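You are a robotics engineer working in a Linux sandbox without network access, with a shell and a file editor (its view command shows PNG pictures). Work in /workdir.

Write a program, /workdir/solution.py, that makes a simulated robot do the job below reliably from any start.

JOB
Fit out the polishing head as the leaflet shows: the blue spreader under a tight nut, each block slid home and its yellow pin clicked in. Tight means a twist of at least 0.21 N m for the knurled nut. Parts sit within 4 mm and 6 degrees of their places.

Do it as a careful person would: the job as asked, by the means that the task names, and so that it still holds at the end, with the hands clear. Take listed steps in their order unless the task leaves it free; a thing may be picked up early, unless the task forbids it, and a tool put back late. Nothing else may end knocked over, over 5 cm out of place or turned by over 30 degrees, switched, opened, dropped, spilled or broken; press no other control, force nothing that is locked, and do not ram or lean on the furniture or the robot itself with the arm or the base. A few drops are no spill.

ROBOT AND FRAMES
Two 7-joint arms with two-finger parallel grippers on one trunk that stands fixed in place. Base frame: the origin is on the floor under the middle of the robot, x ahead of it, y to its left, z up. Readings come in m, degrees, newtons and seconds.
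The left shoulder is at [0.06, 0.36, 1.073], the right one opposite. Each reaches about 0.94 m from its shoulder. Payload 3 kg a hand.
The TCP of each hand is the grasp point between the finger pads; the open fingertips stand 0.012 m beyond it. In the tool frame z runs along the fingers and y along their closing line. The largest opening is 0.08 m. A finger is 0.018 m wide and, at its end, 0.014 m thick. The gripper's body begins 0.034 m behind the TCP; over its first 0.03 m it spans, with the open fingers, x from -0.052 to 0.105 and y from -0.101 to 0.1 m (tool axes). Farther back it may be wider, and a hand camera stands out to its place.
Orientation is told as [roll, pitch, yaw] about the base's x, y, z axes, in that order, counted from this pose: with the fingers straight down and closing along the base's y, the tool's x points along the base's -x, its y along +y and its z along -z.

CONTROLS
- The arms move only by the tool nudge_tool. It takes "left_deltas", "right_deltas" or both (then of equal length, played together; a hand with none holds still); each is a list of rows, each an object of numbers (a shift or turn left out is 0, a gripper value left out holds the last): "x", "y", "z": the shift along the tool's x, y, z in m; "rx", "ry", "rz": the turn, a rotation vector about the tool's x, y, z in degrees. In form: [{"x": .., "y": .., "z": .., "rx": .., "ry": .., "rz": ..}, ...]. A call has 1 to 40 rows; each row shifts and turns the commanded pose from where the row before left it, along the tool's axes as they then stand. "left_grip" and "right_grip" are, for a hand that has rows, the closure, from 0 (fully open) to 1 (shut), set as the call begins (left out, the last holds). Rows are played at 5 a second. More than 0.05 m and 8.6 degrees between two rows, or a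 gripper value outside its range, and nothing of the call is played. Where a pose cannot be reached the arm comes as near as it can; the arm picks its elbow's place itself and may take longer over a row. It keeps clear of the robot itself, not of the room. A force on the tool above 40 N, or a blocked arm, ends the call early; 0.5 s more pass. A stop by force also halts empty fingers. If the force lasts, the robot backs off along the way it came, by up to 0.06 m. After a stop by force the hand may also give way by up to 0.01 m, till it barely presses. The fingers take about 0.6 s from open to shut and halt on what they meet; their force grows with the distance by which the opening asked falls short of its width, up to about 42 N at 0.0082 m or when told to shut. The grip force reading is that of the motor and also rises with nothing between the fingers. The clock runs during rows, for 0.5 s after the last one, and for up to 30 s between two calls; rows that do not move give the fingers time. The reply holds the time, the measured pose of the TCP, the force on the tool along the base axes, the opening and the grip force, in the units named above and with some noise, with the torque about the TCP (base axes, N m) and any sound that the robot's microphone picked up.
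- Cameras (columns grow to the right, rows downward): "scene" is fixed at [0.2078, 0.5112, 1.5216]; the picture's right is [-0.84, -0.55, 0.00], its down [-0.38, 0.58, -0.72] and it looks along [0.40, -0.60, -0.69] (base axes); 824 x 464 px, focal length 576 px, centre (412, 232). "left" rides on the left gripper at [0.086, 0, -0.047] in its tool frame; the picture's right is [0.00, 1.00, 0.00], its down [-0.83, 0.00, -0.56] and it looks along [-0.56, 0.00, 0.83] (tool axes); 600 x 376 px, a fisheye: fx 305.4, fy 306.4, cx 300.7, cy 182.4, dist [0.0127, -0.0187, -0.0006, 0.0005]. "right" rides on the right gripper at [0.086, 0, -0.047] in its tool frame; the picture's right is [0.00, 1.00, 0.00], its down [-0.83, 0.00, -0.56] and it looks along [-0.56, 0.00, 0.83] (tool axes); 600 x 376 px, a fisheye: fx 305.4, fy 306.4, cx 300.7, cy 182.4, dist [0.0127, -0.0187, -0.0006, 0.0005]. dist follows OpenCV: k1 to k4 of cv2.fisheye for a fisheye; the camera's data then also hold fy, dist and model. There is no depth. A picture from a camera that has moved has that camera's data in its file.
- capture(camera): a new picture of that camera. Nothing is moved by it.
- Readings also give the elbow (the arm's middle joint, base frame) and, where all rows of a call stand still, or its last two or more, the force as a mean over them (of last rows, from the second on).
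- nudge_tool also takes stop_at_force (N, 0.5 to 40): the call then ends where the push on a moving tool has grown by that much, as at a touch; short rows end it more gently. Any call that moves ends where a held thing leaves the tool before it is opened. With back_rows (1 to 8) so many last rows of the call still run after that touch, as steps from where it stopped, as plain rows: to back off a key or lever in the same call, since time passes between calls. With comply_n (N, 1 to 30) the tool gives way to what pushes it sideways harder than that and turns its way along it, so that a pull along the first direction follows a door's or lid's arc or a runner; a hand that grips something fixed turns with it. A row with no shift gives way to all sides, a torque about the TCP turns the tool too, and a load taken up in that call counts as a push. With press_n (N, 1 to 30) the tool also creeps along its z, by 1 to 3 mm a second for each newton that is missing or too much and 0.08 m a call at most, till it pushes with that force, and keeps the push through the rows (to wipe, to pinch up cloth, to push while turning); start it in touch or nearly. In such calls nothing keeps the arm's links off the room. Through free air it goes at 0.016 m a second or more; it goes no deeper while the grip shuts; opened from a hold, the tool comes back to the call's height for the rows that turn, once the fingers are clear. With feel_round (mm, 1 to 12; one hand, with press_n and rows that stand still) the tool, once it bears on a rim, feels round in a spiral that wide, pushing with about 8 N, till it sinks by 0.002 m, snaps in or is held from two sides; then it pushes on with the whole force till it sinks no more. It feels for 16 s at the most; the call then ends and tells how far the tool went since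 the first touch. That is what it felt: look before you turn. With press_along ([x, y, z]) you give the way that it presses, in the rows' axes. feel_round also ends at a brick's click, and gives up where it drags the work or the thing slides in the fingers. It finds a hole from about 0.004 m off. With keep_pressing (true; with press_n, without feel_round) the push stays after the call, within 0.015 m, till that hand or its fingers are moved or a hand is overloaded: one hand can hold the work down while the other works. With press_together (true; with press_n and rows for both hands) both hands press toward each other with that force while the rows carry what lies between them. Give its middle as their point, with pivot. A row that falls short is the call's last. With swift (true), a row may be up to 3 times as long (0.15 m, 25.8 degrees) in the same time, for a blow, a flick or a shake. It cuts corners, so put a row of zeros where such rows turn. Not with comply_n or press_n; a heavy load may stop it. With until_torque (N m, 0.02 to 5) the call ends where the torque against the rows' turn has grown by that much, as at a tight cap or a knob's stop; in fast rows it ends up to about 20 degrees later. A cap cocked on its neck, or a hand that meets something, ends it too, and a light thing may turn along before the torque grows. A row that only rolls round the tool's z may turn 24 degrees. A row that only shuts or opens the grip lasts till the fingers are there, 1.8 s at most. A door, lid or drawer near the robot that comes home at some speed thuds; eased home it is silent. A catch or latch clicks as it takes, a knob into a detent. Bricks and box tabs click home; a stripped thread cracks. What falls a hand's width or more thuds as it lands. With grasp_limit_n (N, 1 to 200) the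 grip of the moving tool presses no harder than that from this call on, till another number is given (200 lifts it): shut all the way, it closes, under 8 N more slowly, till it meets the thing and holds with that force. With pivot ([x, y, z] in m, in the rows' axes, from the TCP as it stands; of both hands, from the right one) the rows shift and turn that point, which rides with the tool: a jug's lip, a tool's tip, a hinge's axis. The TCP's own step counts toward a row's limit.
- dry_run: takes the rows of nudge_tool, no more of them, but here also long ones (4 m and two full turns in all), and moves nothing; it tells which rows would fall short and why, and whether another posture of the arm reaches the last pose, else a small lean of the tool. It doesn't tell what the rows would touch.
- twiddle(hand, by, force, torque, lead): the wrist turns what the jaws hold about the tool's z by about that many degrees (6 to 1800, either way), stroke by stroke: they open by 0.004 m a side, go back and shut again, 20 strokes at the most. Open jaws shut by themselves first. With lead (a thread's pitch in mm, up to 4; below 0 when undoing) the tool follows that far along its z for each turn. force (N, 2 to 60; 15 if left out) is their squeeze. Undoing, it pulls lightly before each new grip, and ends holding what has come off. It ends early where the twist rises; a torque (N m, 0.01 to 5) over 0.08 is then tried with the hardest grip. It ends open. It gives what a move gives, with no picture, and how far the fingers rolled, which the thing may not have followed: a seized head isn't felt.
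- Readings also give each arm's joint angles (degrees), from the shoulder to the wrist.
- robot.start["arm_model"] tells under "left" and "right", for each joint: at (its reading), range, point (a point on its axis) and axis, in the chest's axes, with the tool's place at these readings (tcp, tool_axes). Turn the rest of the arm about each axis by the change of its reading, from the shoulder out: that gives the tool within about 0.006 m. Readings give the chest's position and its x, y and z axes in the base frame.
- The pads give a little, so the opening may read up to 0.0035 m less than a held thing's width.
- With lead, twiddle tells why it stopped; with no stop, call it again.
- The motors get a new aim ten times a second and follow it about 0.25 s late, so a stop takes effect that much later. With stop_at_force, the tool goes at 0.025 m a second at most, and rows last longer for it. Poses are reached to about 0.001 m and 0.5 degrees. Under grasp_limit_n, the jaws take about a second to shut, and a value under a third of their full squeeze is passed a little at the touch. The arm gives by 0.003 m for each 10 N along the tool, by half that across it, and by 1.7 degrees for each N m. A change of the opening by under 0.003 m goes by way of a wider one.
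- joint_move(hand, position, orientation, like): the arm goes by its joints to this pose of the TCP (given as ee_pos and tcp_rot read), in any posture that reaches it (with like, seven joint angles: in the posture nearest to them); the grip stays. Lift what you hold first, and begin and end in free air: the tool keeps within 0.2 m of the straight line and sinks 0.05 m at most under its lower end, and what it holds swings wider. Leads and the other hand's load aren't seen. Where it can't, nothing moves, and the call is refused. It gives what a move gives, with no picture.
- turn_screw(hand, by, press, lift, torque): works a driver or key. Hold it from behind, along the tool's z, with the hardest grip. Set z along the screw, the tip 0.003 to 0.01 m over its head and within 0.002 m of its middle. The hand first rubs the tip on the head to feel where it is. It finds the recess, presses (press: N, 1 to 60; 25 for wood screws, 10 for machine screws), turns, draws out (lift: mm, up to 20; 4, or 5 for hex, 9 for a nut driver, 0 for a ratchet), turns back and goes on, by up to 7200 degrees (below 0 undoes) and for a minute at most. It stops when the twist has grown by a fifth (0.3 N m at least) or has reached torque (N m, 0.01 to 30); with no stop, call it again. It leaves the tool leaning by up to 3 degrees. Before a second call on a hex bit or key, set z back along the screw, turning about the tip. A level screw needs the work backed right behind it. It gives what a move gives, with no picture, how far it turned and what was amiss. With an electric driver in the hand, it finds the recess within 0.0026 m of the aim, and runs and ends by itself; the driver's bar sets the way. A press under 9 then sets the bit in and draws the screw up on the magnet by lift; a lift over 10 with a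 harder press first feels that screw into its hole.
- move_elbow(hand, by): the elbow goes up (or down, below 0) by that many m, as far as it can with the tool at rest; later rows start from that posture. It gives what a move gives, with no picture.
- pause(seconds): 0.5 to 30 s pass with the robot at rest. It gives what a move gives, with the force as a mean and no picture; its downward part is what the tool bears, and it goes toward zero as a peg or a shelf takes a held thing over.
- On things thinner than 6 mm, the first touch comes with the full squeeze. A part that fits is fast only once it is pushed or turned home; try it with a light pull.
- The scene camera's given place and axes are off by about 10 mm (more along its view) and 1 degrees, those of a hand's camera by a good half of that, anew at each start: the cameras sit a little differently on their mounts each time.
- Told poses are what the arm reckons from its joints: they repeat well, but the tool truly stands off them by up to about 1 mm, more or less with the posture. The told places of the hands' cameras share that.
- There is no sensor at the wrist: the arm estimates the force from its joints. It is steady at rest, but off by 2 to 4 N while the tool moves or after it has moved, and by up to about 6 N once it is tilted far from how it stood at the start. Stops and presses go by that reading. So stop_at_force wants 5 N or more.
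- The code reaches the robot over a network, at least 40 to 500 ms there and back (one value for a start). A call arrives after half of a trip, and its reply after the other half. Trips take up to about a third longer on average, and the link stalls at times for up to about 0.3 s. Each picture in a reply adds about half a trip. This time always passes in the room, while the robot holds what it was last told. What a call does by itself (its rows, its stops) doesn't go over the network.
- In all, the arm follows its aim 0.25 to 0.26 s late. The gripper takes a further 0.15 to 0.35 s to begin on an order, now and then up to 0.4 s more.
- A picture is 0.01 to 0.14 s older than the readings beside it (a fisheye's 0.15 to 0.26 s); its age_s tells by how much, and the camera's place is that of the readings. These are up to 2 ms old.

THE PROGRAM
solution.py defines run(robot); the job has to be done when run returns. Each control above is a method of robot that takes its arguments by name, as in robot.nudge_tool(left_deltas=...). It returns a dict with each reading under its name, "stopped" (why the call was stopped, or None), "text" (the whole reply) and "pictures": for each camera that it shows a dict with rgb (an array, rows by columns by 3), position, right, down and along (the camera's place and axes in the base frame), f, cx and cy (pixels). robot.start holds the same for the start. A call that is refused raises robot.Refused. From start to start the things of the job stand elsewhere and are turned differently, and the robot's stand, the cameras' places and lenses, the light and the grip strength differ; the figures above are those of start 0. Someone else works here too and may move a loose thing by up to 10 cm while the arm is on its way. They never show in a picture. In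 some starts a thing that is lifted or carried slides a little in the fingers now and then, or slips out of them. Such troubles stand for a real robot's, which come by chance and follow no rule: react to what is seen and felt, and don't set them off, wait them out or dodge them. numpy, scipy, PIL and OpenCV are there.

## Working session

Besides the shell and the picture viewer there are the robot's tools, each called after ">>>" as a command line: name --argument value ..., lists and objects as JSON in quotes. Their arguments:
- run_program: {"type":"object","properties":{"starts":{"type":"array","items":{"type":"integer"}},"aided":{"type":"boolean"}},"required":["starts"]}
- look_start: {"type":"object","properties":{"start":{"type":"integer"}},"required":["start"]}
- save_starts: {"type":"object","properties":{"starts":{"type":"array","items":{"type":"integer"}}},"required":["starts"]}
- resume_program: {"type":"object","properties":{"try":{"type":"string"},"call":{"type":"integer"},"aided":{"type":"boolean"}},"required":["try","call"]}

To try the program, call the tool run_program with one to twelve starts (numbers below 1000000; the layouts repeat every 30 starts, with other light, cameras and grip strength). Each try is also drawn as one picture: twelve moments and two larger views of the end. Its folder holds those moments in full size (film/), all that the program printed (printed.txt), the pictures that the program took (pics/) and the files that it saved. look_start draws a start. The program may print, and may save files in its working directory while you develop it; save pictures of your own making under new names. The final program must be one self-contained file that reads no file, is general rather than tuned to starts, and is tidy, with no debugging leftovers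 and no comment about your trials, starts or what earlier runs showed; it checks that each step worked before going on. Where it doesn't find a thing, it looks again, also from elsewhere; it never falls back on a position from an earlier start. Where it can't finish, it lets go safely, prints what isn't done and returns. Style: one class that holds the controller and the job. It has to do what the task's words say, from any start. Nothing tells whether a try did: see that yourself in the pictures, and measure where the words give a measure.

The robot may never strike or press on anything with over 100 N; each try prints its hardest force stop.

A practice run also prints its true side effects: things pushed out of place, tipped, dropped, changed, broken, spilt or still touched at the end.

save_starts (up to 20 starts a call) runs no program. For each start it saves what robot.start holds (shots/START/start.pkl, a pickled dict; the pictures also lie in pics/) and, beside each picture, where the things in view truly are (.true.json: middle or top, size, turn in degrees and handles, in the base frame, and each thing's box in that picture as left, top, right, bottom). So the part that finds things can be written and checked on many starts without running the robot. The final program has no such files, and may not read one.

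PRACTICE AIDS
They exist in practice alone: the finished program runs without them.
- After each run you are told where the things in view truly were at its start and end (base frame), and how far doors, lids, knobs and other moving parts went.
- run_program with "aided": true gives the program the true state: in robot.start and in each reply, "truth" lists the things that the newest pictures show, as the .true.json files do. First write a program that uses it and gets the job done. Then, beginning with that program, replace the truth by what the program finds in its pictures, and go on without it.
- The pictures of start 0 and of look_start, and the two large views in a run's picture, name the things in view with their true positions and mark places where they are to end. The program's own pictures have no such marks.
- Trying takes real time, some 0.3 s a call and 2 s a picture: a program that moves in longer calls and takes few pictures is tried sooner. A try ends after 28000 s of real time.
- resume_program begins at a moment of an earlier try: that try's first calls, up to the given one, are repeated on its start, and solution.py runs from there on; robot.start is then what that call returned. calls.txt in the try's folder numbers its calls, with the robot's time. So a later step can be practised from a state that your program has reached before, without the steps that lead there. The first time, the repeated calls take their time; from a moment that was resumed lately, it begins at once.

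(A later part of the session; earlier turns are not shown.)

```bash
cd /workdir/dev && wc -l part1.py part2.py && sed -n 1,420p part1.py
```

```text
  580 part1.py
  865 part2.py
 1445 total
"""Fits out the polishing head: spreader, knurled nut, four abrasive blocks, four locking pins.

Lengths are in metres and angles in degrees. A pose of a hand is (TCP, yaw, lean): the tool is
turned by yaw about the vertical and leans about its closing line, the fingers towards the camera.
The place of a part is the middle of its underside; one that lies on its side is tilted towards its
yaw. A step that goes wrong raises RuntimeError.
"""
from functools import lru_cache
from itertools import product
from types import SimpleNamespace as Record

import cv2
import numpy as np
from scipy.optimize import least_squares
from scipy.spatial.transform import Rotation

DEBUG = False
UP = np.array([0.0, 0.0, 1.0])
HANDS = ("right", "left")
SIDE = {"right": 1.0, "left": -1.0}

# The bench and the head. Heights on the head count from the top of its disc.
BENCH_Z = 0.72
DISC_HEIGHT, DISC_RADIUS = 0.044, 0.105
HOLE_ORBIT, HOLE_RADIUS = 0.094, 0.0042
RAIL_INNER, RAIL_OUTER, RAIL_START, RAIL_END, RAIL_TOP = 0.0185, 0.0285, 0.030, 0.066, 0.009
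HUB_HALF, HUB_TOP, STUD_TOP = 0.030, 0.005, 0.022
BLOCK_ENTRY, BLOCK_HOME = 0.098, 0.057
PIN_SHANK = 0.013
LEAFLET_FOOT, LEAFLET_SLOPE = 0.14, 35.0
CARRY_HEIGHT, HOVER = 0.118, 0.05
CAMERA = np.array([0.086, 0.0, -0.047])
NUT_TORQUE, NUT_STROKE, THREAD_PITCH, THREAD_LENGTH = 0.28, 240.0, 0.0015, 0.008


# ---- geometry

def heading(angle):
    """The level unit vector at an angle from the base's x."""
    a = np.radians(angle)
    return np.stack([np.cos(a), np.sin(a), np.zeros_like(a)], -1)


def bearing(vector):
    return float(np.degrees(np.arctan2(vector[1], vector[0])))


def wrap(angle, period=360.0):
    return (angle + period / 2) % period - period / 2


def ramp(value, low, high):
    return np.clip((value - low) / (high - low), 0.0, 1.0)


def turned(yaw=0.0, pitch=0.0, roll=0.0):
    (cy, cp, cr), (sy, sp, sr) = (f(np.radians([yaw, pitch, roll])) for f in (np.cos, np.sin))
    return np.array([[cy * cp, cy * sp * sr - sy * cr, cy * sp * cr + sy * sr],
                     [sy * cp, sy * sp * sr + cy * cr, sy * sp * cr - cy * sr],
                     [-sp, cp * sr, cp * cr]])


def tool_axes(yaw, lean, roll=0.0):
    return turned(yaw, lean, roll) * [-1.0, 1.0, -1.0]


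def flat_distance(a, b):
    return float(np.hypot(a[0] - b[0], a[1] - b[1]))


def ring(radius, z):
    return radius * heading(np.arange(0.0, 360.0, 15.0)) + z * UP


def rectangle(x, y, z):
    return np.array([[x, y, z], [-x, y, z], [-x, -y, z], [x, -y, z]])


def hole_places(centre, yaw):
    return centre + HOLE_ORBIT * heading(yaw + 90.0 * np.arange(4))


def fingertip_depth(lean):
    """How far the lowest edge of the fingers lies under the TCP."""
    return 0.012 * np.cos(np.radians(lean)) + 0.009 * abs(np.sin(np.radians(lean)))


@lru_cache(maxsize=None)
def hand_points(opening):
    """Points on the fingers, the gripper's body and its cameras in the tool frame, each with a margin."""
    points = []
    for z in np.linspace(0.012, -0.033, 16):
        thickness = np.interp(-z, [0.005, 0.02, 0.034], [0.0145, 0.023, 0.027])
        half = np.interp(-z, [0.005, 0.034], [0.009, 0.0105])
        points += [(x, side * (opening / 2 + y), z, 0.0)
                   for x, y, side in product((-half, 0, half), np.linspace(0, thickness, 4), (-1, 1))]
    body = [(-0.02, -0.034), (0.0, -0.034), (0.02, -0.034), (-0.03, -0.06), (0.03, -0.06)]
    front = [(0.075, -0.053), (0.086, -0.046), (0.097, -0.040), (0.112, -0.065)]
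    back = [(-0.053, -0.042), (-0.042, -0.042), (-0.03, -0.042), (-0.053, -0.065), (-0.053, -0.087)]
    for section, half, count in ((body, 0.1, 17), (front, 0.016, 3), (back, 0.045, 7)):
        points += [(x, y, z, 0.002) for (x, z), y in product(section, np.linspace(-half, half, count))]
    return np.array(points)


def gaps(points, columns):
    """Distances from points to upright columns (x, y, yaw, half length, half width, rounding, top)."""
    x, y, yaw, length, width, rounding, top = columns.T
    dx, dy, above = points[:, :1] - x, points[:, 1:2] - y, points[:, 2:3] - top
    c, s = np.cos(np.radians(yaw)), np.sin(np.radians(yaw))
    u, v = np.abs(dx * c + dy * s) - length + rounding, np.abs(dy * c - dx * s) - width + rounding
    aside = np.hypot(np.maximum(u, 0), np.maximum(v, 0)) + np.minimum(np.maximum(u, v), 0) - rounding
    return np.where((aside > 0) & (above > 0), np.hypot(aside, above), np.maximum(aside, above))


def in_sight(eye, points, columns):
    """Which of the points no column hides from an eye."""
    shares = np.minimum(np.arange(0.003, 0.12, 0.005) / np.linalg.norm(eye - points[0]), 0.9)
    rays = points[:, None] + shares[None, :, None] * (eye - points)[:, None]
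    near = columns[np.hypot(*(columns[:, :2] - points[0, :2]).T) - columns[:, 3] < 0.15]
    return (gaps(rays.reshape(-1, 3), near).min(1, initial=1.0) > -0.0005).reshape(len(points), -1).all(1)


# The loose things. hull: the convex shape that shows the colour. solids: columns as (half length,
# half width, rounding, top). rest: how high it stands over the bench. period: after how much it
# looks the same again. turns: the tool's yaws against the part, with the width between the pads.
# holds: where the fingertips' lowest edge may be, as (shift away from the camera, height).
KINDS = {
    "spreader": Record(colour="blue", hull=np.r_[ring(0.023, 0), ring(0.023, 0.003), ring(0.02, 0.009)],
                       solids=[(0.023, 0.023, 0.023, 0.009)], rest=0.0, period=45.0,
                       turns=[(turn, 0.046) for turn in range(0, 360, 45)],
                       holds=[(0.0, 0.0015), (0.006, 0.0015), (-0.006, 0.0015), (0.0, 0.004)],
                       leans=range(0, 31, 5), tilts={0: 0.0, 25: 0.08}),
    "nut": Record(colour="brass", hull=np.r_[ring(0.0148, 0.004), ring(0.0148, 0.016)],
                  solids=[(0.015, 0.015, 0.015, 0.016)], rest=0.0, period=None,
                  turns=[(turn, 0.030) for turn in range(0, 360, 5)],
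                  holds=[(0.0, 0.004), (0.0, 0.009), (0.006, 0.004), (-0.004, 0.009)],
                  leans=range(0, 36, 5), tilts={0: 0.0, 35: 0.08, 90: 0.03}),
    "block": Record(colour="brown", hull=np.r_[rectangle(0.021, 0.017, 0.0056), rectangle(0.021, 0.017, 0.034),
                                               rectangle(0.019, 0.015, 0.036)],
                    solids=[(0.028, 0.023, 0.003, 0.0056), (0.021, 0.017, 0.0, 0.035)], rest=0.0, period=180.0,
                    turns=[(0, 0.034), (90, 0.042), (180, 0.034), (270, 0.042)],
                    holds=[(0.0, 0.017), (0.0, 0.021), (0.0, 0.025)],
                    leans=range(0, 36, 5), tilts={0: 0.0, 30: 0.1, 103: 0.08}),
    "pin": Record(colour="yellow", hull=np.r_[ring(0.006, PIN_SHANK), ring(0.008, 0.021), ring(0.008, 0.036)],
                  solids=[(0.008, 0.008, 0.008, 0.036)], rest=0.009, period=None,
                  turns=[(turn, 0.016) for turn in range(0, 360, 10)],
                  holds=[(0.0, 0.022), (0.003, 0.022), (-0.003, 0.022), (0.0, 0.025)],
                  leans=range(0, 46, 5), tilts={0: 0.0, 45: 0.1, 90: 0.0, 135: 0.1, 180: 0.12}),
    "rack": Record(colour="tan", hull=np.r_[rectangle(0.085, 0.022, 0), rectangle(0.085, 0.022, 0.022)],
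                   solids=[(0.085, 0.022, 0.0, 0.022)], rest=0.0, period=180.0),
}
COUNTS = {"spreader": 1, "nut": 1, "block": 4, "pin": 4}
LOOKALIKES = {"nut": ("pin", "rack"), "pin": ("nut",)}


def part(name, place, yaw=0.0, tilt=0.0, spin=0.0, **more):
    """A thing that is spun about its own axis, then tilted towards its yaw."""
    return Record(name=name, place=place, yaw=yaw, tilt=tilt, spin=spin, **more)


def is_same(thing, other):
    return thing.name == other.name and flat_distance(thing.place, other.place) < 0.012


def attitude(thing):
    return turned(thing.yaw, thing.tilt) @ turned(thing.spin)


def hull_of(thing):
    return thing.place + KINDS[thing.name].hull @ attitude(thing).T


def middle_of(thing):
    return hull_of(thing).mean(0)


def extent_of(thing):
    """The lowest and the highest corner of the box around a thing, against its place and yaw."""
    corners = [rectangle(length, width, z) for length, width, _, top in KINDS[thing.name].solids for z in (0.0, top)]
    corners = np.concatenate(corners) @ attitude(changed(thing, yaw=0.0)).T
    return corners.min(0), corners.max(0)


def columns_of(thing):
    """The room that a thing takes up."""
    if thing.tilt:
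        low, high = extent_of(thing)
        middle = thing.place + turned(thing.yaw) @ (low + high) / 2
        return [(*middle[:2], thing.yaw, *(high - low)[:2] / 2, 0.0, thing.place[2] + high[2])]
    return [(*thing.place[:2], thing.yaw, *solid[:3], thing.place[2] + solid[3]) for solid in KINDS[thing.name].solids]


def grasps(thing, seat):
    """The ways of holding a thing: the tool's lean and the TCP's place against the thing when it is upright.

    With a sweep, the fingers come down wide open beside the thing and draw it to the TCP as they shut.
    A tilted thing is held across its axis, the tool turned its way or the other way, or else by its ends.
    """
    def grasp(lean, offset, width, cost, turn=None, way=0, sweep=0):
        return Record(lean=lean, offset=tuple(offset), width=width, turn=turn, way=way,
                      sweep=sweep * (0.036 - width / 2), cost=cost + 25 * abs(sweep))

    kind, length = KINDS[thing.name], KINDS[thing.name].solids[-1][3]
    widths = sorted({width for _, width in kind.turns})
    sweeps = [0] if seat.final or thing.name == "block" else [0, 1, -1]
    if not thing.tilt:
        for lean, (rank, (shift, height)), width, sweep in product(seat.leans or kind.leans, enumerate(kind.holds),
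                                                                   widths, sweeps):
            if not (seat.leans and shift):
                yield grasp(lean, (shift, 0.0, height + fingertip_depth(lean)), width,
                            abs(lean) + 8 * min(rank, 2) + 10 * (width != widths[0]), sweep=sweep)
        return
    for lean, way, above, sweep in product(range(-25, 51, 5), (1, -1), (0.0, 0.004, 0.008), sweeps):
        cost, last_lean = 0.008 * lean ** 2 + 400 * above, lean - way * (thing.tilt - seat.tilt)
        if -55 <= last_lean <= 65:
            yield grasp(lean - way * thing.tilt, above * UP @ turned(pitch=way * thing.tilt) + 0.8 * length * UP,
                        widths[bool(thing.spin)], cost + 0.008 * last_lean ** 2, 90 - 90 * way, way, sweep)
        if thing.tilt == seat.tilt == 90:
            yield grasp(lean, (0.0, -way * length / 2, above), length, cost + 20, 90 * way, sweep=sweep)


def holding(grasp, spot, yaw, sweep=0.0):
    """The pose in which a grasp holds a part that is at a spot."""
    tilt = grasp.way * spot.tilt
    return spot.place + turned(yaw, tilt) @ np.add(grasp.offset, [0, sweep, 0]), yaw, grasp.lean + tilt


def eye_of(pose):
    return pose[0] + tool_axes(*pose[1:]) @ CAMERA


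def raised(pose, height):
    return pose[0] + height * UP, pose[1], pose[2]


def changed(record, **fields):
    return Record(**{**vars(record), **fields})


# ---- pictures

def project(view, points):
    """The pixels of points in the base frame."""
    q = (np.asarray(points, float) - view.origin) @ view.axes
    r = np.hypot(q[..., 0], q[..., 1]) + 1e-12
    if view.dist is None:
        radius = r / np.maximum(q[..., 2], 1e-6)
    else:
        theta = np.arctan2(r, q[..., 2])
        radius = theta * np.polyval([*view.dist[::-1], 1.0], theta * theta)
    return view.centre + view.focal * q[..., :2] * (radius / r)[..., None]


def cast(view, pixels, z):
    """Where the rays through pixels meet the level z."""
    q = (np.asarray(pixels, float) - view.centre) / view.focal
    radius = np.hypot(q[..., 0], q[..., 1]) + 1e-12
    theta = np.arctan(radius)
    if view.dist is not None:
        for _ in range(8):
            theta = radius / np.polyval([*view.dist[::-1], 1.0], theta * theta)
    ray = np.concatenate([q * (np.sin(theta) / radius)[..., None], np.cos(theta)[..., None]], -1) @ view.axes.T
    return view.origin + ray * (z - view.origin[2]) / np.minimum(ray[..., 2:], -1e-6)


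def sample(image, pixels):
    """The image's values at an array (rows by columns by 2) of pixels."""
    pixels = pixels.astype(np.float32)
    return cv2.remap(image, pixels[..., 0], pixels[..., 1], cv2.INTER_LINEAR, borderMode=cv2.BORDER_REPLICATE)


def in_frame(view, pixels, border=2):
    rows, columns = view.rgb.shape[:2]
    u, v = pixels[..., 0], pixels[..., 1]
    return (u >= border) & (u <= columns - 1 - border) & (v >= border) & (v <= rows - 1 - border)


def remounted(view, mount):
    """The view with its camera shifted and turned on its mount."""
    return changed(view, origin=view.told_origin + view.told_axes @ mount[:3],
                   axes=view.told_axes @ Rotation.from_rotvec(mount[3:]).as_matrix())


def pixel_size(view, point):
    return np.linalg.norm(point - view.origin) / view.focal[0]


def log_colours(rgb):
    """For each pixel: red against green, green against blue, and brightness, as logarithms."""
    level = np.log(cv2.GaussianBlur(rgb.astype(np.float32), (0, 0), 0.8) + 6)
    return np.dstack([level[..., :2] - level[..., 1:], level.mean(2)])


def colour_masks(rgb, neutral):
    """From 0 to 1, how far each pixel has the colours of the parts, of the rack and of the stone mat."""
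    red, yellow, light = np.moveaxis(log_colours(rgb) - neutral, -1, 0)
    glint = ramp(rgb[..., 0].astype(np.float32), 235, 252)
    salmon = ramp(red - yellow, 0.08, 0.14) * ramp(red, 0.15, 0.22) * ramp(light, -0.4, -0.15)
    masks = {"blue": ramp(-yellow, 0.12, 0.3),
             "brass": ramp(yellow * (1 + 3 * glint), 0.15, 0.45),
             "yellow": ramp(yellow, 0.45, 0.75),
             "brown": ramp(red + yellow, 0.12, 0.3) * ramp(red - yellow, -0.1, -0.03) * (1 - salmon),
             "tan": ramp(yellow, 0.1, 0.26) * ramp(yellow - red, 0.02, 0.1),
             "salmon": salmon}
    return {name: mask.astype(np.float32) for name, mask in masks.items()}


def make_view(picture, mount, neutral):
    u, _, vt = np.linalg.svd(np.array([picture["right"], picture["down"], picture["along"]], float).T)
    view = Record(rgb=np.asarray(picture["rgb"]), told_axes=u @ vt,
                  told_origin=np.array(picture["position"], float),
                  centre=np.array([picture["cx"], picture["cy"]], float),
                  focal=np.array([picture["f"], picture.get("fy", picture["f"])], float),
                  dist=np.array(picture["dist"], float) if picture.get("model") == "fisheye" else None)
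    view.grey = view.rgb.astype(np.float32).mean(2)
    view.masks = colour_masks(view.rgb, neutral)
    view.blockers = np.zeros((0, 7))
    return remounted(view, mount)


def level_grid(xs, ys, z):
    return np.stack(np.broadcast_arrays(xs[:, None], ys[None, :], z), -1)


def match_head(view, xs, ys, z, yaws):
    """How well the pattern of the eight rails fits at each yaw and each place of a level grid."""
    cell = xs[1] - xs[0]
    half = int(0.072 / cell)
    pixels = project(view, level_grid(xs, ys, z))
    seen = in_frame(view, pixels).astype(np.uint8)
    red = sample(np.log(view.rgb[..., 0].astype(np.float32) + 8), pixels)
    red = np.minimum(red - cv2.GaussianBlur(red, (0, 0), 0.015 / cell), 0.3) * seen
    ticks = np.arange(-half, half + 1) * cell
    whole = cv2.erode(seen, np.ones((half, half), np.uint8))
    scores = []
    for yaw in yaws:
        local = np.abs(level_grid(ticks, ticks, 0.0) @ turned(yaw))[..., :2]
        far, near = local.max(-1), local.min(-1)
        rails = (far > RAIL_START) & (far < RAIL_END) & (near > RAIL_INNER) & (near < RAIL_OUTER)
        pattern = -cv2.GaussianBlur(rails.astype(np.float32), (0, 0), 0.003 / cell)
        scores.append(np.pad(cv2.matchTemplate(red, pattern, cv2.TM_CCOEFF_NORMED), half) * whole)
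    return np.array(scores)


def find_hole(view, guess, radius, reach):
    """The middle of a dark round hole in a level face within reach of a guess, or None."""
    cell = 0.0004
    ticks = np.arange(-int((reach + 2 * radius) / cell), int((reach + 2 * radius) / cell) + 1) * cell
    patch = np.log(8 + sample(view.grey, project(view, level_grid(guess[0] + ticks, guess[1] + ticks, guess[2]))))
    span = int(1.5 * radius / cell)
    offsets = np.arange(-span, span + 1) * cell
    r = np.hypot(offsets[:, None], offsets[None, :])
    inside, ring = (r < 0.85 * radius), (r > 1.15 * radius) & (r < 1.5 * radius)
    response = cv2.filter2D(patch, -1, (ring / ring.sum() - inside / inside.sum()).astype(np.float32))
    response[np.hypot(ticks[:, None], ticks[None, :]) > reach] = -np.inf
    i, j = np.unravel_index(np.argmax(response), response.shape)
    middle = np.array([guess[0] + ticks[i], guess[1] + ticks[j], guess[2]])
    spokes = heading(np.arange(0.0, 360.0, 10.0))
    steps = np.linspace(0.5 * radius, 1.5 * radius, 41)
    for _ in range(2):
        pixels = project(view, middle + spokes[:, None] * steps[None, :, None])
        slope = np.gradient(cv2.GaussianBlur(sample(view.grey, pixels), (9, 1), 2), axis=1)
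        weight = np.maximum(slope - 0.5 * slope.max(1, keepdims=True), 0) + 1e-12
        edge = (weight * steps).sum(1) / weight.sum(1)
        usable = in_frame(view, pixels[:, -1]) & (slope.max(1) > 0.25 * np.median(slope.max(1)))
        design = np.c_[spokes[:, :2], np.ones(len(spokes))]
        for limit in (0.25, 0.12, 0.12):
            if usable.sum() < 24:
                return None
            fit = np.linalg.lstsq(design[usable], edge[usable], rcond=None)[0]
            usable &= np.abs(design @ fit - edge) < limit * radius
        middle[:2] += fit[:2]
    clear = response[i, j] > 0.15 and usable.sum() >= 26 and abs(fit[2] / radius - 1) < 0.2
    return middle if clear else None


def outline(view, hull, place, axes, count=72):
    """Points of a convex part along its outline in a picture; their pixels and normals; which are in sight."""
    pixels = project(view, place + hull @ axes.T)
    order = cv2.convexHull(pixels.astype(np.float32), returnPoints=False)[:, 0]
    order = np.r_[order, order[0]]
    sides = np.diff(pixels[order], axis=0)
    run = np.r_[0, np.cumsum(np.hypot(*sides.T) + 1e-9)]
    along = (np.arange(count) + 0.5) * run[-1] / count
    points = np.stack([np.interp(along, run, column) for column in hull[order].T], -1)
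    normals = sides[np.searchsorted(run, along) - 1] @ np.array([[0, -1], [1, 0]])
    spots = place + points @ axes.T
    return (points, project(view, spots), normals / (np.hypot(*normals.T)[:, None] + 1e-9),
            in_sight(view.origin, spots, view.blockers))


def likeness(view, kind, place, axes):
    """From 0 to 1, how well the part's colour fills its outline and ends there, as far as it is in sight."""
    _, pixels, normals, shown = outline(view, kind.hull, place, axes)
    if not shown.any():
        return 0.0
    margin = max(2.0, 0.002 / pixel_size(view, place))
    middle = pixels[shown].mean(0)
    probes = np.array([pixels + margin * normals, pixels - margin * normals, middle + 0.65 * (pixels - middle)])
    outside, inside, core = (sample(view.masks[kind.colour], probes) * in_frame(view, probes[0]))[:, shown]
    return float(np.mean(inside * (1 - outside)) * (0.5 + 0.5 * core.mean()) * ramp(shown.mean(), 0.1, 0.5))


def colour_edges(view, kind, place, axes, reach):
    """Where the part's colour ends near its outline: points of the part, normals, and the edge's pixels."""
    points, pixels, normals, shown = outline(view, kind.hull, place, axes)
    steps = np.linspace(-1, 1, 41) * max(3.0, reach / pixel_size(view, place))
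    probes = pixels[:, None] + steps[None, :, None] * normals[:, None]
    profile = sample(view.masks[kind.colour], probes) - 0.5
    falls = (profile[:, :-1] > 0) & (profile[:, 1:] <= 0) & in_frame(view, probes[:, 1:])
    found = np.flatnonzero(falls.any(1) & shown)
    at = np.argmin(np.where(falls, np.abs(steps[:-1]), np.inf), axis=1)[found]
    before, after = profile[found, at], profile[found, at + 1]
    offsets = steps[at] + (steps[1] - steps[0]) * before / (before - after)
    return points[found], normals[found], pixels[found] + offsets[:, None] * normals[found]


def agreement(view, kind, place, axes):
    """From 0 to 1, how closely the edge of the part's colour runs parallel to its outline."""
    points, normals, edges = colour_edges(view, kind, place, axes, 0.003)
```

```bash
cd /workdir/dev && sed -n 420,580p part1.py
```

```text
    points, normals, edges = colour_edges(view, kind, place, axes, 0.003)
    if len(points) < 12:
        return 0.0
    errors = np.sum((project(view, place + points @ axes.T) - edges) * normals, 1) * pixel_size(view, place)
    close = np.exp(-((errors - np.clip(np.median(errors), -0.001, 0.001)) / 0.001) ** 2)
    return float(close.sum() / max(outline(view, kind.hull, place, axes)[3].sum(), 36))


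def fit_outline(views, kind, posed, spread):
    """Moves a part until its outline lies on the edge of its colour; posed makes a pose of the shifts."""
    def misfit(x):
        place, axes = posed(x)
        errors = [np.sum((project(view, place + points @ axes.T) - edges) * normals, 1)
                  for view, (points, normals, edges) in zip(views, marks)]
        return np.concatenate([*errors, x / spread])

    shifts = np.zeros(len(spread))
    for reach in (0.008, 0.004, 0.002, 0.0015):
        marks = [colour_edges(view, kind, *posed(shifts), reach) for view in views]
        if sum(len(mark[0]) for mark in marks) >= 12:
            scale = max(0.7, 0.25 * reach / pixel_size(views[-1], posed(shifts)[0]))
            shifts = least_squares(misfit, shifts, loss="cauchy", f_scale=scale, x_scale=spread, max_nfev=8).x
    return shifts


def star(view, place):
    """How the spreader is turned, from the eight bright points of its star, and how clearly they show."""
    angles = np.arange(0.0, 360.0, 5.0)
    pixels = project(view, place + 0.009 * UP + np.array([0.017, 0.0185, 0.02])[:, None, None] * heading(angles))
    wave = np.mean(np.log(sample(view.grey, pixels) + 8).mean(0) * np.exp(8j * np.radians(angles)))
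    return float(np.degrees(np.angle(wave)) / 8 - 5.6), abs(wave)


def exposure(view, thing):
    """The share of a thing's outline that is in sight."""
    _, pixels, _, shown = outline(view, KINDS[thing.name].hull, thing.place, attitude(thing))
    return float(np.mean(shown & in_frame(view, pixels)))


def measure(views, guess, free_height=False):
    """A thing as the views show it near a guess."""
    def shifted(start, x):
        return changed(start, place=start.place + x[:3] * [1, 1, free_height], yaw=start.yaw + x[3] * turns)

    def fitted(start):
        def posed(x):
            return shifted(start, x).place, attitude(shifted(start, x))

        thing = shifted(start, fit_outline(views, kind, posed, np.array([0.02, 0.02, 0.005, 30.0])))
        return changed(thing, range=np.linalg.norm(thing.place - views[-1].origin),
                       score=min(likeness(view, kind, thing.place, attitude(thing)) for view in views))

    kind = KINDS[guess.name]
    turns = kind.period == 180 or guess.tilt % 180 != 0
    best = fitted(guess)
    if guess.name == "block" and not guess.tilt:
        best = max(best, fitted(changed(best, yaw=best.yaw + 90)), key=lambda thing: thing.score)
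    if guess.name == "spreader" and not guess.tilt:
        best.yaw, best.star = star(views[-1], best.place)
    return best


def blobs(mask):
    """The area and the middle of each solid patch of a mask."""
    solid = cv2.morphologyEx(mask.astype(np.uint8), cv2.MORPH_OPEN, np.ones((7, 7)))
    _, _, stats, centres = cv2.connectedComponentsWithStats(solid)
    return zip(stats[1:, cv2.CC_STAT_AREA], centres[1:])


def outline_area(view, kind, place):
    return cv2.contourArea(outline(view, kind.hull, place, np.eye(3))[1].astype(np.float32))


def traces(view, name, known, bench):
    """Where a part may lie: the patches of its colour that no known thing accounts for, the likeliest first."""
    kind = KINDS[name]
    mask = (view.masks[kind.colour] > 0.5).astype(np.uint8)
    for patch in cv2.findContours(mask, cv2.RETR_EXTERNAL, cv2.CHAIN_APPROX_SIMPLE)[0]:
        cv2.fillPoly(mask, [cv2.convexHull(patch) if name == "pin" else patch], 1)
    for thing in known:
        if thing.name in (name, *LOOKALIKES.get(name, ())):
            _, pixels, normals, _ = outline(view, KINDS[thing.name].hull, thing.place, attitude(thing))
            cv2.fillConvexPoly(mask, np.round(pixels + 3 * normals).astype(np.int32), 0)
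    found = []
    for area, centre in blobs(mask):
        ray = np.array([cast(view, centre, z) for z in bench + np.arange(0.1, 0.0, -0.002)])
        ground = ray[np.argmax(np.r_[gaps(ray[:-1], view.blockers).min(1) < 0, True]), 2]
        spot = cast(view, centre, ground + 0.5 * np.ptp(kind.hull[:, 2]))
        size = area / outline_area(view, kind, spot)
        if 0.3 < size < 1.8 and np.linalg.norm(spot - view.origin) < 0.45:
            found.append((abs(np.log(size)), spot))
    return [spot for _, spot in sorted(found, key=lambda pair: pair[0])]


def resting_height(thing, columns, bench):
    """Of the heights at which something near would bear a thing, the one nearest to its own."""
    low, _ = extent_of(thing)
    tops = columns[gaps(middle_of(thing)[None] * [1, 1, 0], columns)[0] < -low[1], 6]
    heights = np.r_[bench, tops] - low[2]
    if thing.name == "pin" and not thing.tilt:
        heights = np.r_[heights, tops - PIN_SHANK]
    return heights[np.argmin(np.abs(heights - thing.place[2] - 0.001))]


def locate(views, name, spot, bench):
    """A part that lies anyhow on the first view's line of sight through a spot, as all views show it."""
    def colour(point):
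        probes = point + 0.6 * (kind.hull - kind.hull.mean(0))
        return sum(sample(view.masks[kind.colour], project(view, probes[None])).mean() for view in views)

    def centred(yaw, tilt, spin):
        return part(name, middle - middle_of(part(name, np.zeros(3), yaw, tilt, spin)), yaw, tilt, spin)

    def rating(thing, scale=likeness):
        return np.mean(sorted(scale(view, kind, thing.place, attitude(thing)) for view in views)[-3:])

    def drop(thing):
        return thing.place[2] - resting_height(thing, views[0].blockers, bench)

    kind = KINDS[name]
    line = np.array([cast(views[0], project(views[0], spot), z) for z in spot[2] + np.arange(-0.05, 0.05, 0.002)])
    weights = np.array([colour(point) for point in line])
    middle = np.average(line, axis=0, weights=np.maximum(weights - 0.9 * weights.max(), 0) + 1e-9)
    fits = []
    for tilt in kind.tilts:
        for spin in (0.0, 90.0) if name == "block" and tilt else (0.0,):
            first = max((centred(yaw, tilt, spin) for yaw in range(0, 360, 15)), key=rating)
            for start in (first, centred(first.yaw + 180, tilt, spin))[:2 if tilt % 180 else 1]:
                fits.append(measure(views, start, free_height=True))
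    if DEBUG: print([(t.tilt, round(t.yaw), round(rating(t, agreement), 2), round(drop(t), 4)) for t in fits])
    best = max(fits, key=lambda fit: rating(fit, agreement) - kind.tilts[fit.tilt] - 20 * max(abs(drop(fit)) - 0.003, 0))
    if abs(drop(best)) < 0.005:
        best = measure(views, changed(best, place=best.place - drop(best) * UP))
    return changed(best, score=rating(best))


def sag(view, thing):
    """How far below its place a view shows a thing that can only have slid straight down."""
    depths = np.arange(-0.003, 0.0141, 0.001)
    scores = np.array([likeness(view, KINDS[thing.name], thing.place - depth * UP, attitude(thing)) for depth in depths])
    return float(np.average(depths, weights=np.maximum(scores - 0.85 * scores.max(), 0) + 1e-9))


def detect(view, bench):
    """The things that stand upright on the bench in a view."""
    found = []
    for name, kind in KINDS.items():
        height = kind.hull[:, 2].mean()
        for area, centre in blobs(view.masks[kind.colour] > 0.5):
            place = cast(view, centre, bench + kind.rest + height) - height * UP
            if np.linalg.norm(place - view.origin) > 0.5 or not 0.4 < area / outline_area(view, kind, place) < 1.6:
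                continue
            yaws = np.arange(0.0, 180.0, 9.0) if kind.period == 180 else [0.0]
            yaw = max(yaws, key=lambda yaw: likeness(view, kind, place, turned(yaw)))
            thing = measure([view], part(name, place, yaw, pixel=centre))
            if thing.score > (0.5 if name in ("rack", "spreader") else 0.65):
                found.append(thing)
    return [thing for thing in found if thing.name == "rack" or
            not any(other.score > thing.score and np.hypot(*(other.pixel - thing.pixel)) < 6 for other in found)]
```

```bash
cd /workdir/dev && sed -n 1,440p part2.py
```

```text
class HeadFitter:
    """The controller and the job."""

    def __init__(self, robot):
        self.robot = robot
        self.state = robot.start
        self.arm = {hand: self.read_arm(hand) for hand in HANDS}
        self.mount = {camera: np.zeros(6) for camera in robot.start["pictures"]}
        self.neutral = {}
        self.bench = BENCH_Z
        self.head, self.slot_yaw = None, 0.0
        self.head_for = {}
        self.loose, self.fitted = [], []
        self.clutter = set()
        self.firm_ground = []
        self.aim = {}
        self.held = None
        self.failed, self.ratings = [], {}
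        self.unsettled, self.last_seen = set(), None

    # ---- moving

    def read_arm(self, hand):
        model = self.robot.start["arm_model"][hand]
        points, fingers = np.array(model["point"]), np.array(model["tool_axes"])[2]
        wrist_to_tcp = np.array(model["tcp"]) - points[5]
        length = wrist_to_tcp @ fingers
        shoulder = np.array(self.robot.start["chest position"]) + points[1]
        forearm = points[5] - points[3]
        return Record(shoulder=shoulder, upper=np.linalg.norm(points[3] - points[1]), fore=np.linalg.norm(forearm),
                      crook=np.arccos(abs(forearm @ model["axis"][4]) / np.linalg.norm(forearm)),
                      length=length, offset=np.linalg.norm(wrist_to_tcp - length * fingers),
                      roll_range=model["range"][6],
                      rest=shoulder + ([0.33, 0.0, -0.02] if hand == "right" else [0.30, 0.26, -0.02]))

    def azimuth(self, hand, point):
        return bearing(point - self.arm[hand].shoulder)

    def middle_yaw(self, hand, point):
        """The yaw at a point that leaves the wrist as much room to turn one way as the other."""
        return self.azimuth(hand, point) - SIDE[hand] * np.mean(self.arm[hand].roll_range)

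    def slack(self, hand, tcp, yaw, lean):
        """How much farther the arm could stretch at a pose; below zero it cannot take the pose well."""
        arm, axes = self.arm[hand], tool_axes(yaw, lean)
        to_flange = tcp - arm.length * axes[:, 2] - arm.shoulder
        free_roll = SIDE[hand] * (bearing(to_flange) - yaw)
        roll = free_roll + wrap(bearing([-to_flange @ axes[:, 0], SIDE[hand] * to_flange @ axes[:, 1]]) - free_roll)
        allowed = np.clip(roll, arm.roll_range[0] + 4, arm.roll_range[1] - 4)
        if abs(roll - allowed) > 12:
            return -1.0
        a = np.radians(allowed)
        wrist = to_flange - arm.offset * (SIDE[hand] * np.sin(a) * axes[:, 1] - np.cos(a) * axes[:, 0])
        distance = np.linalg.norm(wrist)
        cosine = (arm.fore ** 2 + distance ** 2 - arm.upper ** 2) / (2 * arm.fore * distance)
        forearm_dip = np.arcsin(-wrist[2] / distance) + np.arccos(min(cosine, 1.0)) + arm.crook
        fingers_dip = np.arctan2(-axes[2, 2], axes[:, 2] @ heading(bearing(wrist)))
        if distance < 0.28 or np.degrees(fingers_dip - forearm_dip) < 12:
            return -1.0
        return arm.upper + arm.fore - distance

    def tcp(self, hand):
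        return np.array(self.state[hand + "_ee_pos"], float)

    def axes(self, hand):
        roll, pitch, yaw = self.state[hand + "_tcp_rot"]
        return tool_axes(yaw, pitch, roll)

    def pose(self, hand):
        """The measured pose, its yaw counted on through full turns of the wrist."""
        _, lean, yaw = self.state[hand + "_tcp_rot"]
        swing, bend, roll = self.state[hand + "_joint angles"][4:]
        expected = self.azimuth(hand, self.tcp(hand)) - SIDE[hand] * (roll + swing * np.cos(np.radians(bend)))
        return self.tcp(hand), expected + wrap(yaw - expected), lean

    def rows_through(self, hand, poses, step, turn):
        """Rows for nudge_tool that lead through the given poses."""
        last, axes = self.pose(hand), self.axes(hand)
        here, rows = last[0], []
        aim = self.aim.get(hand)
        if aim is not None and np.linalg.norm(aim[0] - here) < 0.002:
            # Rows shift the commanded pose, which lies between the last aim and the measured pose.
            here = (here + aim[0]) / 2
            axes = Rotation.from_matrix([axes, tool_axes(*aim[1:])]).mean().as_matrix()
        for pose in poses:
            swing = np.hypot(pose[1] - last[1], pose[2] - last[2])
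            count = int(max(1, np.ceil(np.linalg.norm(pose[0] - last[0]) / step), np.ceil(swing / turn)))
            for share in np.arange(1, count + 1) / count:
                there, yaw, lean = (a + share * (b - a) for a, b in zip(last, pose))
                new_axes = tool_axes(yaw, lean)
                values = [*((there - here) @ axes), *Rotation.from_matrix(axes.T @ new_axes).as_rotvec(degrees=True)]
                rows.append(dict(zip(("x", "y", "z", "rx", "ry", "rz"), map(float, values))))
                here, axes = there, new_axes
            last = pose
        return rows

    def play(self, hand, rows, opening=None, **options):
        """Plays rows; tells whether they ran to their end."""
        if any(rows) or options:
            self.aim[hand] = None
        if opening is not None:
            options[hand + "_grip"] = float(np.clip(1 - opening / 0.08, 0, 1))
        for first in range(0, len(rows), 40):
            self.state = self.robot.nudge_tool(**{hand + "_deltas": rows[first:first + 40]}, **options)
            if self.state["stopped"]:
                return False
        return True

    def move(self, hand, *poses, step=0.045, turn=7.5, rest=0, **options):
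        reached = self.play(hand, self.rows_through(hand, poses, step, turn) + [{}] * rest, **options)
        if reached:
            self.aim[hand] = poses[-1]
        return reached

    def glide(self, hand, *poses, **options):
        """A move that should meet nothing."""
        if not self.move(hand, *poses, rest=1, **options):
            raise RuntimeError(f"the {hand} arm was stopped: {self.state['stopped']}")

    def settle(self, hand, pose):
        """Brings the tool exactly to a pose nearby."""
        for _ in range(3):
            if np.linalg.norm(self.tcp(hand) - pose[0]) < 0.0007:
                break
            self.glide(hand, pose, step=0.015)
        turn = Rotation.from_matrix(self.axes(hand).T @ tool_axes(*pose[1:])).magnitude()
        if np.linalg.norm(self.tcp(hand) - pose[0]) > 0.004 or np.degrees(turn) > 5:
            raise RuntimeError(f"the {hand} arm falls short of its aim")

    def feel(self, hand, pose, force=6.0, step=0.003):
        """Moves until the pose is reached or something is met; tells whether it was reached."""
        return self.move(hand, pose, step=step, rest=1, stop_at_force=force)

    def grip(self, hand, opening):
        """Sets the fingers and tells the width between them."""
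        self.play(hand, [{}] * 2, opening=opening)
        return self.state[hand + "_grip_width"]

    def rise(self, hand, height):
        self.glide(hand, raised(self.pose(hand), height), step=0.012)

    def travel(self, hand, tcp, yaw, lean, **options):
        """Goes to a pose over the top of the work, turning the wrist where the arm has room to."""
        here, yaw0, lean0 = self.pose(hand)
        depth = max(-(hand_points(0.08)[:, :3] @ tool_axes(0, tilt)[2]).min() for tilt in (lean0, lean))
        first, last = (np.array([p[0], p[1], max(p[2], self.bench + CARRY_HEIGHT + depth)]) for p in (here, tcp))
        poses = [(first, yaw0, lean0)] if first[2] > here[2] else []
        shoulder = self.arm[hand].shoulder
        for share in np.linspace(0, 1, 7)[1:-1]:
            point, way, tilt = (a + share * (b - a) for a, b in zip((first, yaw0, lean0), (last, yaw, lean)))
            while self.slack(hand, point, way, tilt) < 0 < tilt - 5 and flat_distance(point, shoulder) < 0.75:
                tilt -= 5
            while -1 < self.slack(hand, point, way, tilt) < 0.02:
                point = point + 0.005 * heading(bearing(shoulder - point))
            poses.append((point, way, tilt))
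        poses.append((last, yaw, lean))
        if last[2] > tcp[2]:
            poses.append((tcp, yaw, lean))
        self.glide(hand, *poses, **options)

    def park(self, hand):
        """Takes a hand out of the other arm's way, into a posture with the elbow up."""
        place = self.arm[hand].rest
        if np.linalg.norm(self.tcp(hand) - place) < 0.02:
            return
        yaw = self.azimuth(hand, place)
        tcp, way, lean = self.pose(hand)
        if tcp[2] < self.bench + 0.2:
            inward = 0.03 * heading(bearing(self.arm[hand].shoulder - tcp)) * (self.slack(hand, tcp, way, lean) < 0.05)
            self.travel(hand, np.r_[(tcp + inward)[:2], self.bench + 0.2], way, lean)
        try:
            self.state = self.robot.joint_move(hand=hand, position=place.tolist(), orientation=[0.0, 0.0, yaw],
                                               like=[SIDE[hand] * yaw, -25.0, 0.0, 148.0, 0.0, 58.0, 0.0])
        except self.robot.Refused:
            self.travel(hand, place, yaw, 0.0)

    def use(self, hand):
        """Clears the way for a hand."""
        self.park("left" if hand == "right" else "right")

    # ---- seeing

    def look(self, hand):
        """A picture from a hand's camera, taken once the arm has come to rest."""
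        self.state = self.robot.pause(seconds=0.5)
        picture = self.robot.capture(camera=hand)["pictures"][hand]
        if hand not in self.neutral:
            self.neutral[hand] = np.median(log_colours(picture["rgb"])[:260], axis=(0, 1))
        return make_view(picture, self.mount[hand], self.neutral[hand])

    def among(self, view, thing=None):
        """The view with all that may hide a thing in it."""
        return changed(view, blockers=self.columns(self.others(thing) if thing else self.fitted))

    def stand(self, hand, target, turn, lean, distance):
        """The pose from which a hand's camera looks at a point."""
        yaw = self.azimuth(hand, target) + SIDE[hand] * turn
        return target - tool_axes(yaw, lean) @ (CAMERA + distance * np.array([-0.5, 0.0, 0.866])), yaw, lean

    def look_at(self, hand, target, turn, lean, distance):
        """Takes a picture of a point with open fingers, or from as near to it as the arm reaches."""
        self.use(hand)
        tcp, yaw, lean = self.stand(hand, target, turn, lean, distance)
        shoulder = self.arm[hand].shoulder
        way = heading(bearing(shoulder - target)) * np.sign(flat_distance(tcp, shoulder) - 0.55)
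        for _ in range(20):
            if self.slack(hand, tcp, yaw, lean) < 0.04:
                tcp = tcp + 0.01 * way
        self.travel(hand, tcp, yaw, lean, opening=0.08)
        return self.look(hand)

    def look_down(self, target):
        """Takes a wide picture of a point with the nearer hand, as nearly from above as that reaches."""
        hand = self.nearer_hand(target)
        lean = next((lean for lean in range(20, -15, -5)
                     if self.slack(hand, *self.stand(hand, target, 0, lean, 0.26)) > 0.04), -15)
        return self.look_at(hand, target, 0, lean, 0.26)

    def nearer_hand(self, point):
        return min(HANDS, key=lambda hand: flat_distance(point, self.arm[hand].shoulder))

    def find_head(self):
        """Finds the head roughly by the pattern of its rails."""
        xs, ys, yaws = np.arange(0.1, 1.1, 0.003), np.arange(-0.6, 0.6, 0.003), np.arange(0.0, 90.0, 6.0)
        z = self.bench + DISC_HEIGHT + RAIL_TOP / 2
        scores = [match_head(make_view(picture, self.mount[camera], 0.0), xs, ys, z, yaws)
                  for camera, picture in self.robot.start["pictures"].items()]
        stands = [("right", 0.50, -0.15, 15.0), ("right", 0.58, -0.20, 0.0), ("right", 0.42, -0.25, 25.0),
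                  ("left", 0.50, 0.15, 15.0), ("left", 0.58, 0.30, 0.0), ("left", 0.42, 0.20, 25.0)]
        for hand, x, y, lean in stands:
            self.use(hand)
            self.travel(hand, np.array([x, y, self.bench + 0.32]), 0.0, lean)
            scores.append(match_head(self.look(hand), xs, ys, z, yaws))
            best = np.max(scores, axis=0)
            k, i, j = np.unravel_index(np.argmax(best), best.shape)
            if best[k, i, j] > 0.6:
                self.head, self.slot_yaw = np.array([xs[i], ys[j], self.bench + DISC_HEIGHT]), yaws[k]
                self.neutral.clear()
                return
        raise RuntimeError("the polishing head was not found")

    def calibrate(self, hand):
        """Measures the head, and how the hand's camera sits on its mount, from the four pin holes."""
        views, fit = [], np.r_[self.head, self.slot_yaw, self.mount[hand]]
        start = fit.copy()
        spread = np.array([0.02, 0.02, 0.0002 if self.head_for else 0.001, 5.0, *[0.005] * 3, *[0.012] * 3])

        def misfit(x):
            holes = hole_places(x[:3], x[3])
            errors = [project(remounted(view, x[4:]), holes[k]) - pixel for view, k, pixel in marks]
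            return np.concatenate([*errors, 0.3 * (x - start) / spread])

        stands = [(0, 25, 0.26), (-70, 0, 0.19), (10, 0, 0.16), (90, 10, 0.19), (170, 8, 0.19),
                  (130, 15, 0.24), (45, 25, 0.22)]
        for count, stand in enumerate(stands, 1):
            views.append(self.look_at(hand, fit[:3], *stand))
            for reach in (0.02, 0.004):
                marks = []
                for view in views:
                    view = remounted(view, fit[4:])
                    for k, guess in enumerate(hole_places(fit[:3], fit[3])):
                        hole = find_hole(view, guess, HOLE_RADIUS, reach)
                        if hole is not None:
                            marks.append((view, k, project(view, hole)))
                result = least_squares(misfit, fit, loss="cauchy" if reach < 0.01 else "soft_l1", x_scale=spread)
                fit = result.x
            good = np.sum(np.hypot(*result.fun[:2 * len(marks)].reshape(-1, 2).T) < 1.0)
            if count >= 5 and good >= 13:
                break
        if good < 9:
            raise RuntimeError(f"the {hand} camera could not make out the holes of the head")
        if not self.head_for:
            self.head, self.slot_yaw, self.bench = fit[:3], fit[3], fit[2] - DISC_HEIGHT
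        self.mount[hand], self.head_for[hand] = fit[4:], fit[:3]
        for view in views:
            self.take_stock(remounted(view, fit[4:]))

    def head_error(self, hand, view, near):
        """How far the head lies from its noted place for this arm as it now stands, by the holes in view."""
        errors, weights = [self.head_for[hand] - self.head], [0.3]
        for guess in hole_places(self.head, self.slot_yaw):
            hole = find_hole(view, guess, HOLE_RADIUS, 0.003)
            if hole is not None and flat_distance(hole, guess) < 0.003:
                errors.append(hole - guess)
                weights.append(3.0 if flat_distance(hole, near) < 0.01 else 0.5)
        return np.average(errors, axis=0, weights=weights) * [1, 1, 0]

    def in_work_area(self, point):
        x, y, _ = point - self.head
        return -0.4 < x < LEAFLET_FOOT and -0.26 < y < 0.6

    def is_astray(self, thing):
        """Whether a thing is anywhere but upright on the bench, or in the rack if it is a pin."""
        return bool(thing.tilt) or abs(thing.place[2] - self.bench - KINDS[thing.name].rest) > 0.003

    def take_stock(self, view):
        """Notes the loose things and the low clutter that a view shows around the head."""
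        for old in list(self.loose):
            sight = self.among(view, old)
            if (np.linalg.norm(old.place - view.origin) < 0.3 and exposure(sight, old) > 0.95
                    and measure([sight], old).score < 0.3):
                self.forget(old)
        for thing in detect(self.among(view), self.bench):
            if not self.in_work_area(thing.place) or flat_distance(thing.place, self.head) < DISC_RADIUS:
                continue
            same = [old for old in self.loose if flat_distance(old.place, thing.place) < 0.02
                    and (old.name == "rack") == (thing.name == "rack")]
            if any(map(self.is_astray, same)) or (thing.name in self.unsettled and not same):
                continue
            if all(thing.score / thing.range > old.score / old.range or thing.range < 0.22 for old in same):
                self.forget(*same)
                self.loose.append(thing)
        rows, columns = np.nonzero(cv2.erode(view.masks["salmon"], np.ones((3, 3))) > 0.7)
        points = cast(view, np.c_[columns, rows], self.bench + 0.005)
        steep = np.hypot(*(points - view.origin)[:, :2].T) < view.origin[2] - self.bench
        self.clutter.update(map(tuple, np.round(points[steep, :2] / 0.006).astype(int)))

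    def forget(self, *things):
        self.loose = [old for old in self.loose if not any(old is thing for thing in things)]

    def others(self, thing):
        return [other for other in self.loose + self.fitted if not is_same(other, thing)]

    def missing(self):
        """The kinds of which a part has been neither fitted nor found."""
        names = [thing.name for thing in self.loose + self.fitted]
        return [name for name, count in COUNTS.items() if names.count(name) < count]

    def examine(self, view, name, spot):
        """Looks from three more sides at a spot that a view shows, and notes the part if it lies there."""
        def merit(pose):
            rays = np.array([eye_of(pose)] + [other.origin for other in views]) - spot
            rays /= np.linalg.norm(rays, axis=1)[:, None]
            return np.arccos(min((rays[1:] @ rays[0]).max(), 1.0)) - 1.5 * self.hidden(pose, guess, view.blockers)

        hand, views = self.nearer_hand(spot), [view]
        guess = part(name, spot - KINDS[name].hull.mean(0) + 0.005 * UP)
        stands = [self.stand(hand, spot, turn, lean, 0.2) for turn, lean in product(range(-60, 181, 40), (-10, 5, 22))]
        stands = [pose for pose in stands
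                  if self.slack(hand, *pose) > 0.03 and self.clearance(pose, 0.08, view.blockers) > 0.02]
        self.use(hand)
        for _ in range(min(3, len(stands))):
            self.travel(hand, *max(stands, key=merit), opening=0.08)
            views.append(changed(self.look(hand), blockers=view.blockers))
        thing = locate(views, name, spot, self.bench)
        if thing.score > 0.55 and not any(is_same(thing, other) for other in self.loose + self.fitted):
            self.loose.append(thing)

    def survey(self):
        """Looks over the bench from one place after another until all parts are known.

        Parts of an unsettled kind may have fallen and lie anyhow, so each is examined from several sides.
        """
        def take_in(view):
            self.take_stock(view)
            view = changed(view, blockers=self.columns(self.loose + self.fitted))
            for name in self.unsettled:
                for spot in traces(view, name, self.loose + self.fitted, self.bench):
                    if name in self.missing() and self.in_work_area(spot) and seen.count(nearest(spot)) < 2:
                        seen.append(nearest(spot))
                        self.examine(view, name, spot)

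        def nearest(spot):
            return next((old for old in seen if flat_distance(old, spot) < 0.02), tuple(spot))

        seen = []
        stands = [("left", -0.10, 0.26, 0.32), ("left", -0.01, 0.14, 0.22), ("right", -0.12, -0.02, 0.30),
                  ("right", 0.0, -0.14, 0.22), ("left", -0.06, 0.44, 0.26), ("left", -0.16, 0.12, 0.22),
                  ("right", -0.18, -0.10, 0.22), ("left", 0.06, 0.14, 0.18)]
        if self.last_seen is not None:
            around = [self.last_seen, *(self.head + [x, y, 0.0] for x, y in ((-0.15, 0.0), (0.04, 0.1), (0.04, -0.1)))]
            for target in sorted(around, key=lambda point: flat_distance(point, self.last_seen)):
                if self.missing():
                    take_in(self.look_down(np.r_[target[:2], self.bench + 0.03]))
        for hand, x, y, distance in stands:
            if self.missing():
                take_in(self.look_at(hand, self.head + [x, y, -DISC_HEIGHT], 0, 20, distance))

    # ---- planning

    def columns(self, things, clutter=()):
        """The head, some things and the clutter, as upright columns."""
        x, y, z = self.head
        rows = [(x, y, 0, DISC_RADIUS, DISC_RADIUS, DISC_RADIUS, z), (x, y, 0, 0.005, 0.005, 0.005, z + STUD_TOP),
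                (x, y, self.slot_yaw, HUB_HALF, HUB_HALF, 0, z + HUB_TOP)]
        for yaw, side in product(self.slot_yaw + 90.0 * np.arange(4), (-0.5, 0.5)):
            middle = self.head + turned(yaw) @ [(RAIL_START + RAIL_END) / 2, side * (RAIL_INNER + RAIL_OUTER), 0]
            rows.append((*middle[:2], yaw, (RAIL_END - RAIL_START) / 2, (RAIL_OUTER - RAIL_INNER) / 2, 0, z + RAIL_TOP))
        for thing in things:
            rows += columns_of(thing)
        rows += [(0.006 * i, 0.006 * j, 0, 0.004, 0.004, 0.004, self.bench + 0.01) for i, j in clutter]
        return np.array(rows)

    def clearance(self, pose, opening, columns):
        """The least room around the hand at a pose."""
        tcp, yaw, lean = pose
        shape = hand_points(round(opening, 3))
        points = tcp + shape[:, :3] @ tool_axes(yaw, lean).T
        points[:, 2] -= shape[:, 3]
        if points[:, 2].min() < self.bench:
            return -1.0
        reach = np.where(columns[:, 6] > points[shape[:, 3] > 0, 2].min() - 0.01, 0.13, 0.06)
        near = np.hypot(*(columns[:, :2] - tcp[:2]).T) - columns[:, 3] < reach
        # Heights are known much better than places, so room underneath counts four times.
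        room = gaps(points * [1, 1, 4], columns[near] * [1, 1, 1, 1, 1, 1, 4]).min(1, initial=1.0) - shape[:, 3]
        to_leaflet = (self.head - points + [LEAFLET_FOOT, 0, -DISC_HEIGHT]) @ turned(pitch=LEAFLET_SLOPE)[:, 0]
        return min(room.min(), to_leaflet.min())

    def hidden(self, pose, thing, columns):
        """The share of a thing that the hand's camera cannot see at a pose."""
        return 1 - in_sight(eye_of(pose), hull_of(thing), columns).mean()

    def best_yaw(self, hand, grasp, spot, columns):
        """The least cost of holding a part at a spot, which is a thing or a seat, and the tool's yaw for that."""
        best, is_seat = (np.inf, None), hasattr(spot, "entry")
        if flat_distance(spot.place, self.arm["left" if hand == "right" else "right"].rest) < 0.27:
            return best
        middle, favourite = self.middle_yaw(hand, spot.place), self.azimuth(hand, spot.place)
        if is_seat and spot.final and spot.name == "nut":
            favourite = middle + NUT_STROKE / 2
        stops = [changed(spot, place=place) for place in (spot.entry if is_seat else [spot.place])]
        sweep = 0.0 if is_seat else grasp.sweep
        plays = [0.006] if is_seat else np.linspace(0.012, 0.08 - grasp.width, 3) if sweep else [0.012]
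        turns = [(grasp.turn, grasp.width)] if spot.tilt else KINDS[spot.name].turns
        for turn, width in turns:
            yaw = middle + wrap(spot.yaw + turn - middle)
            poses = [holding(grasp, stop, yaw, sweep) for stop in stops]
            slack = min(self.slack(hand, *pose) for pose in poses)
            if width != grasp.width or slack < 0.004:
                continue
            cost = 40 * (1 - ramp(slack, 0, 0.035)) ** 2 + 0.02 * abs(yaw - favourite)
            cost += 30 * sum(tried == hand and flat_distance(place, spot.place) < 0.01 and abs(way - yaw) < 25
                             for tried, place, way in self.failed)
            if is_seat and spot.final:
                cost += 3 + 3 * np.cos(np.radians(turn)) * (spot.name in ("block", "pin"))
            if cost >= best[0]:
                continue
            room = min(self.clearance(pose, width + play, columns) for pose, play in product(poses, plays))
            if room > (0.0 if is_seat and spot.name != "pin" else -0.004):
                cost += 40 * (1 - min(room / 0.006, 1.0)) ** 2
```

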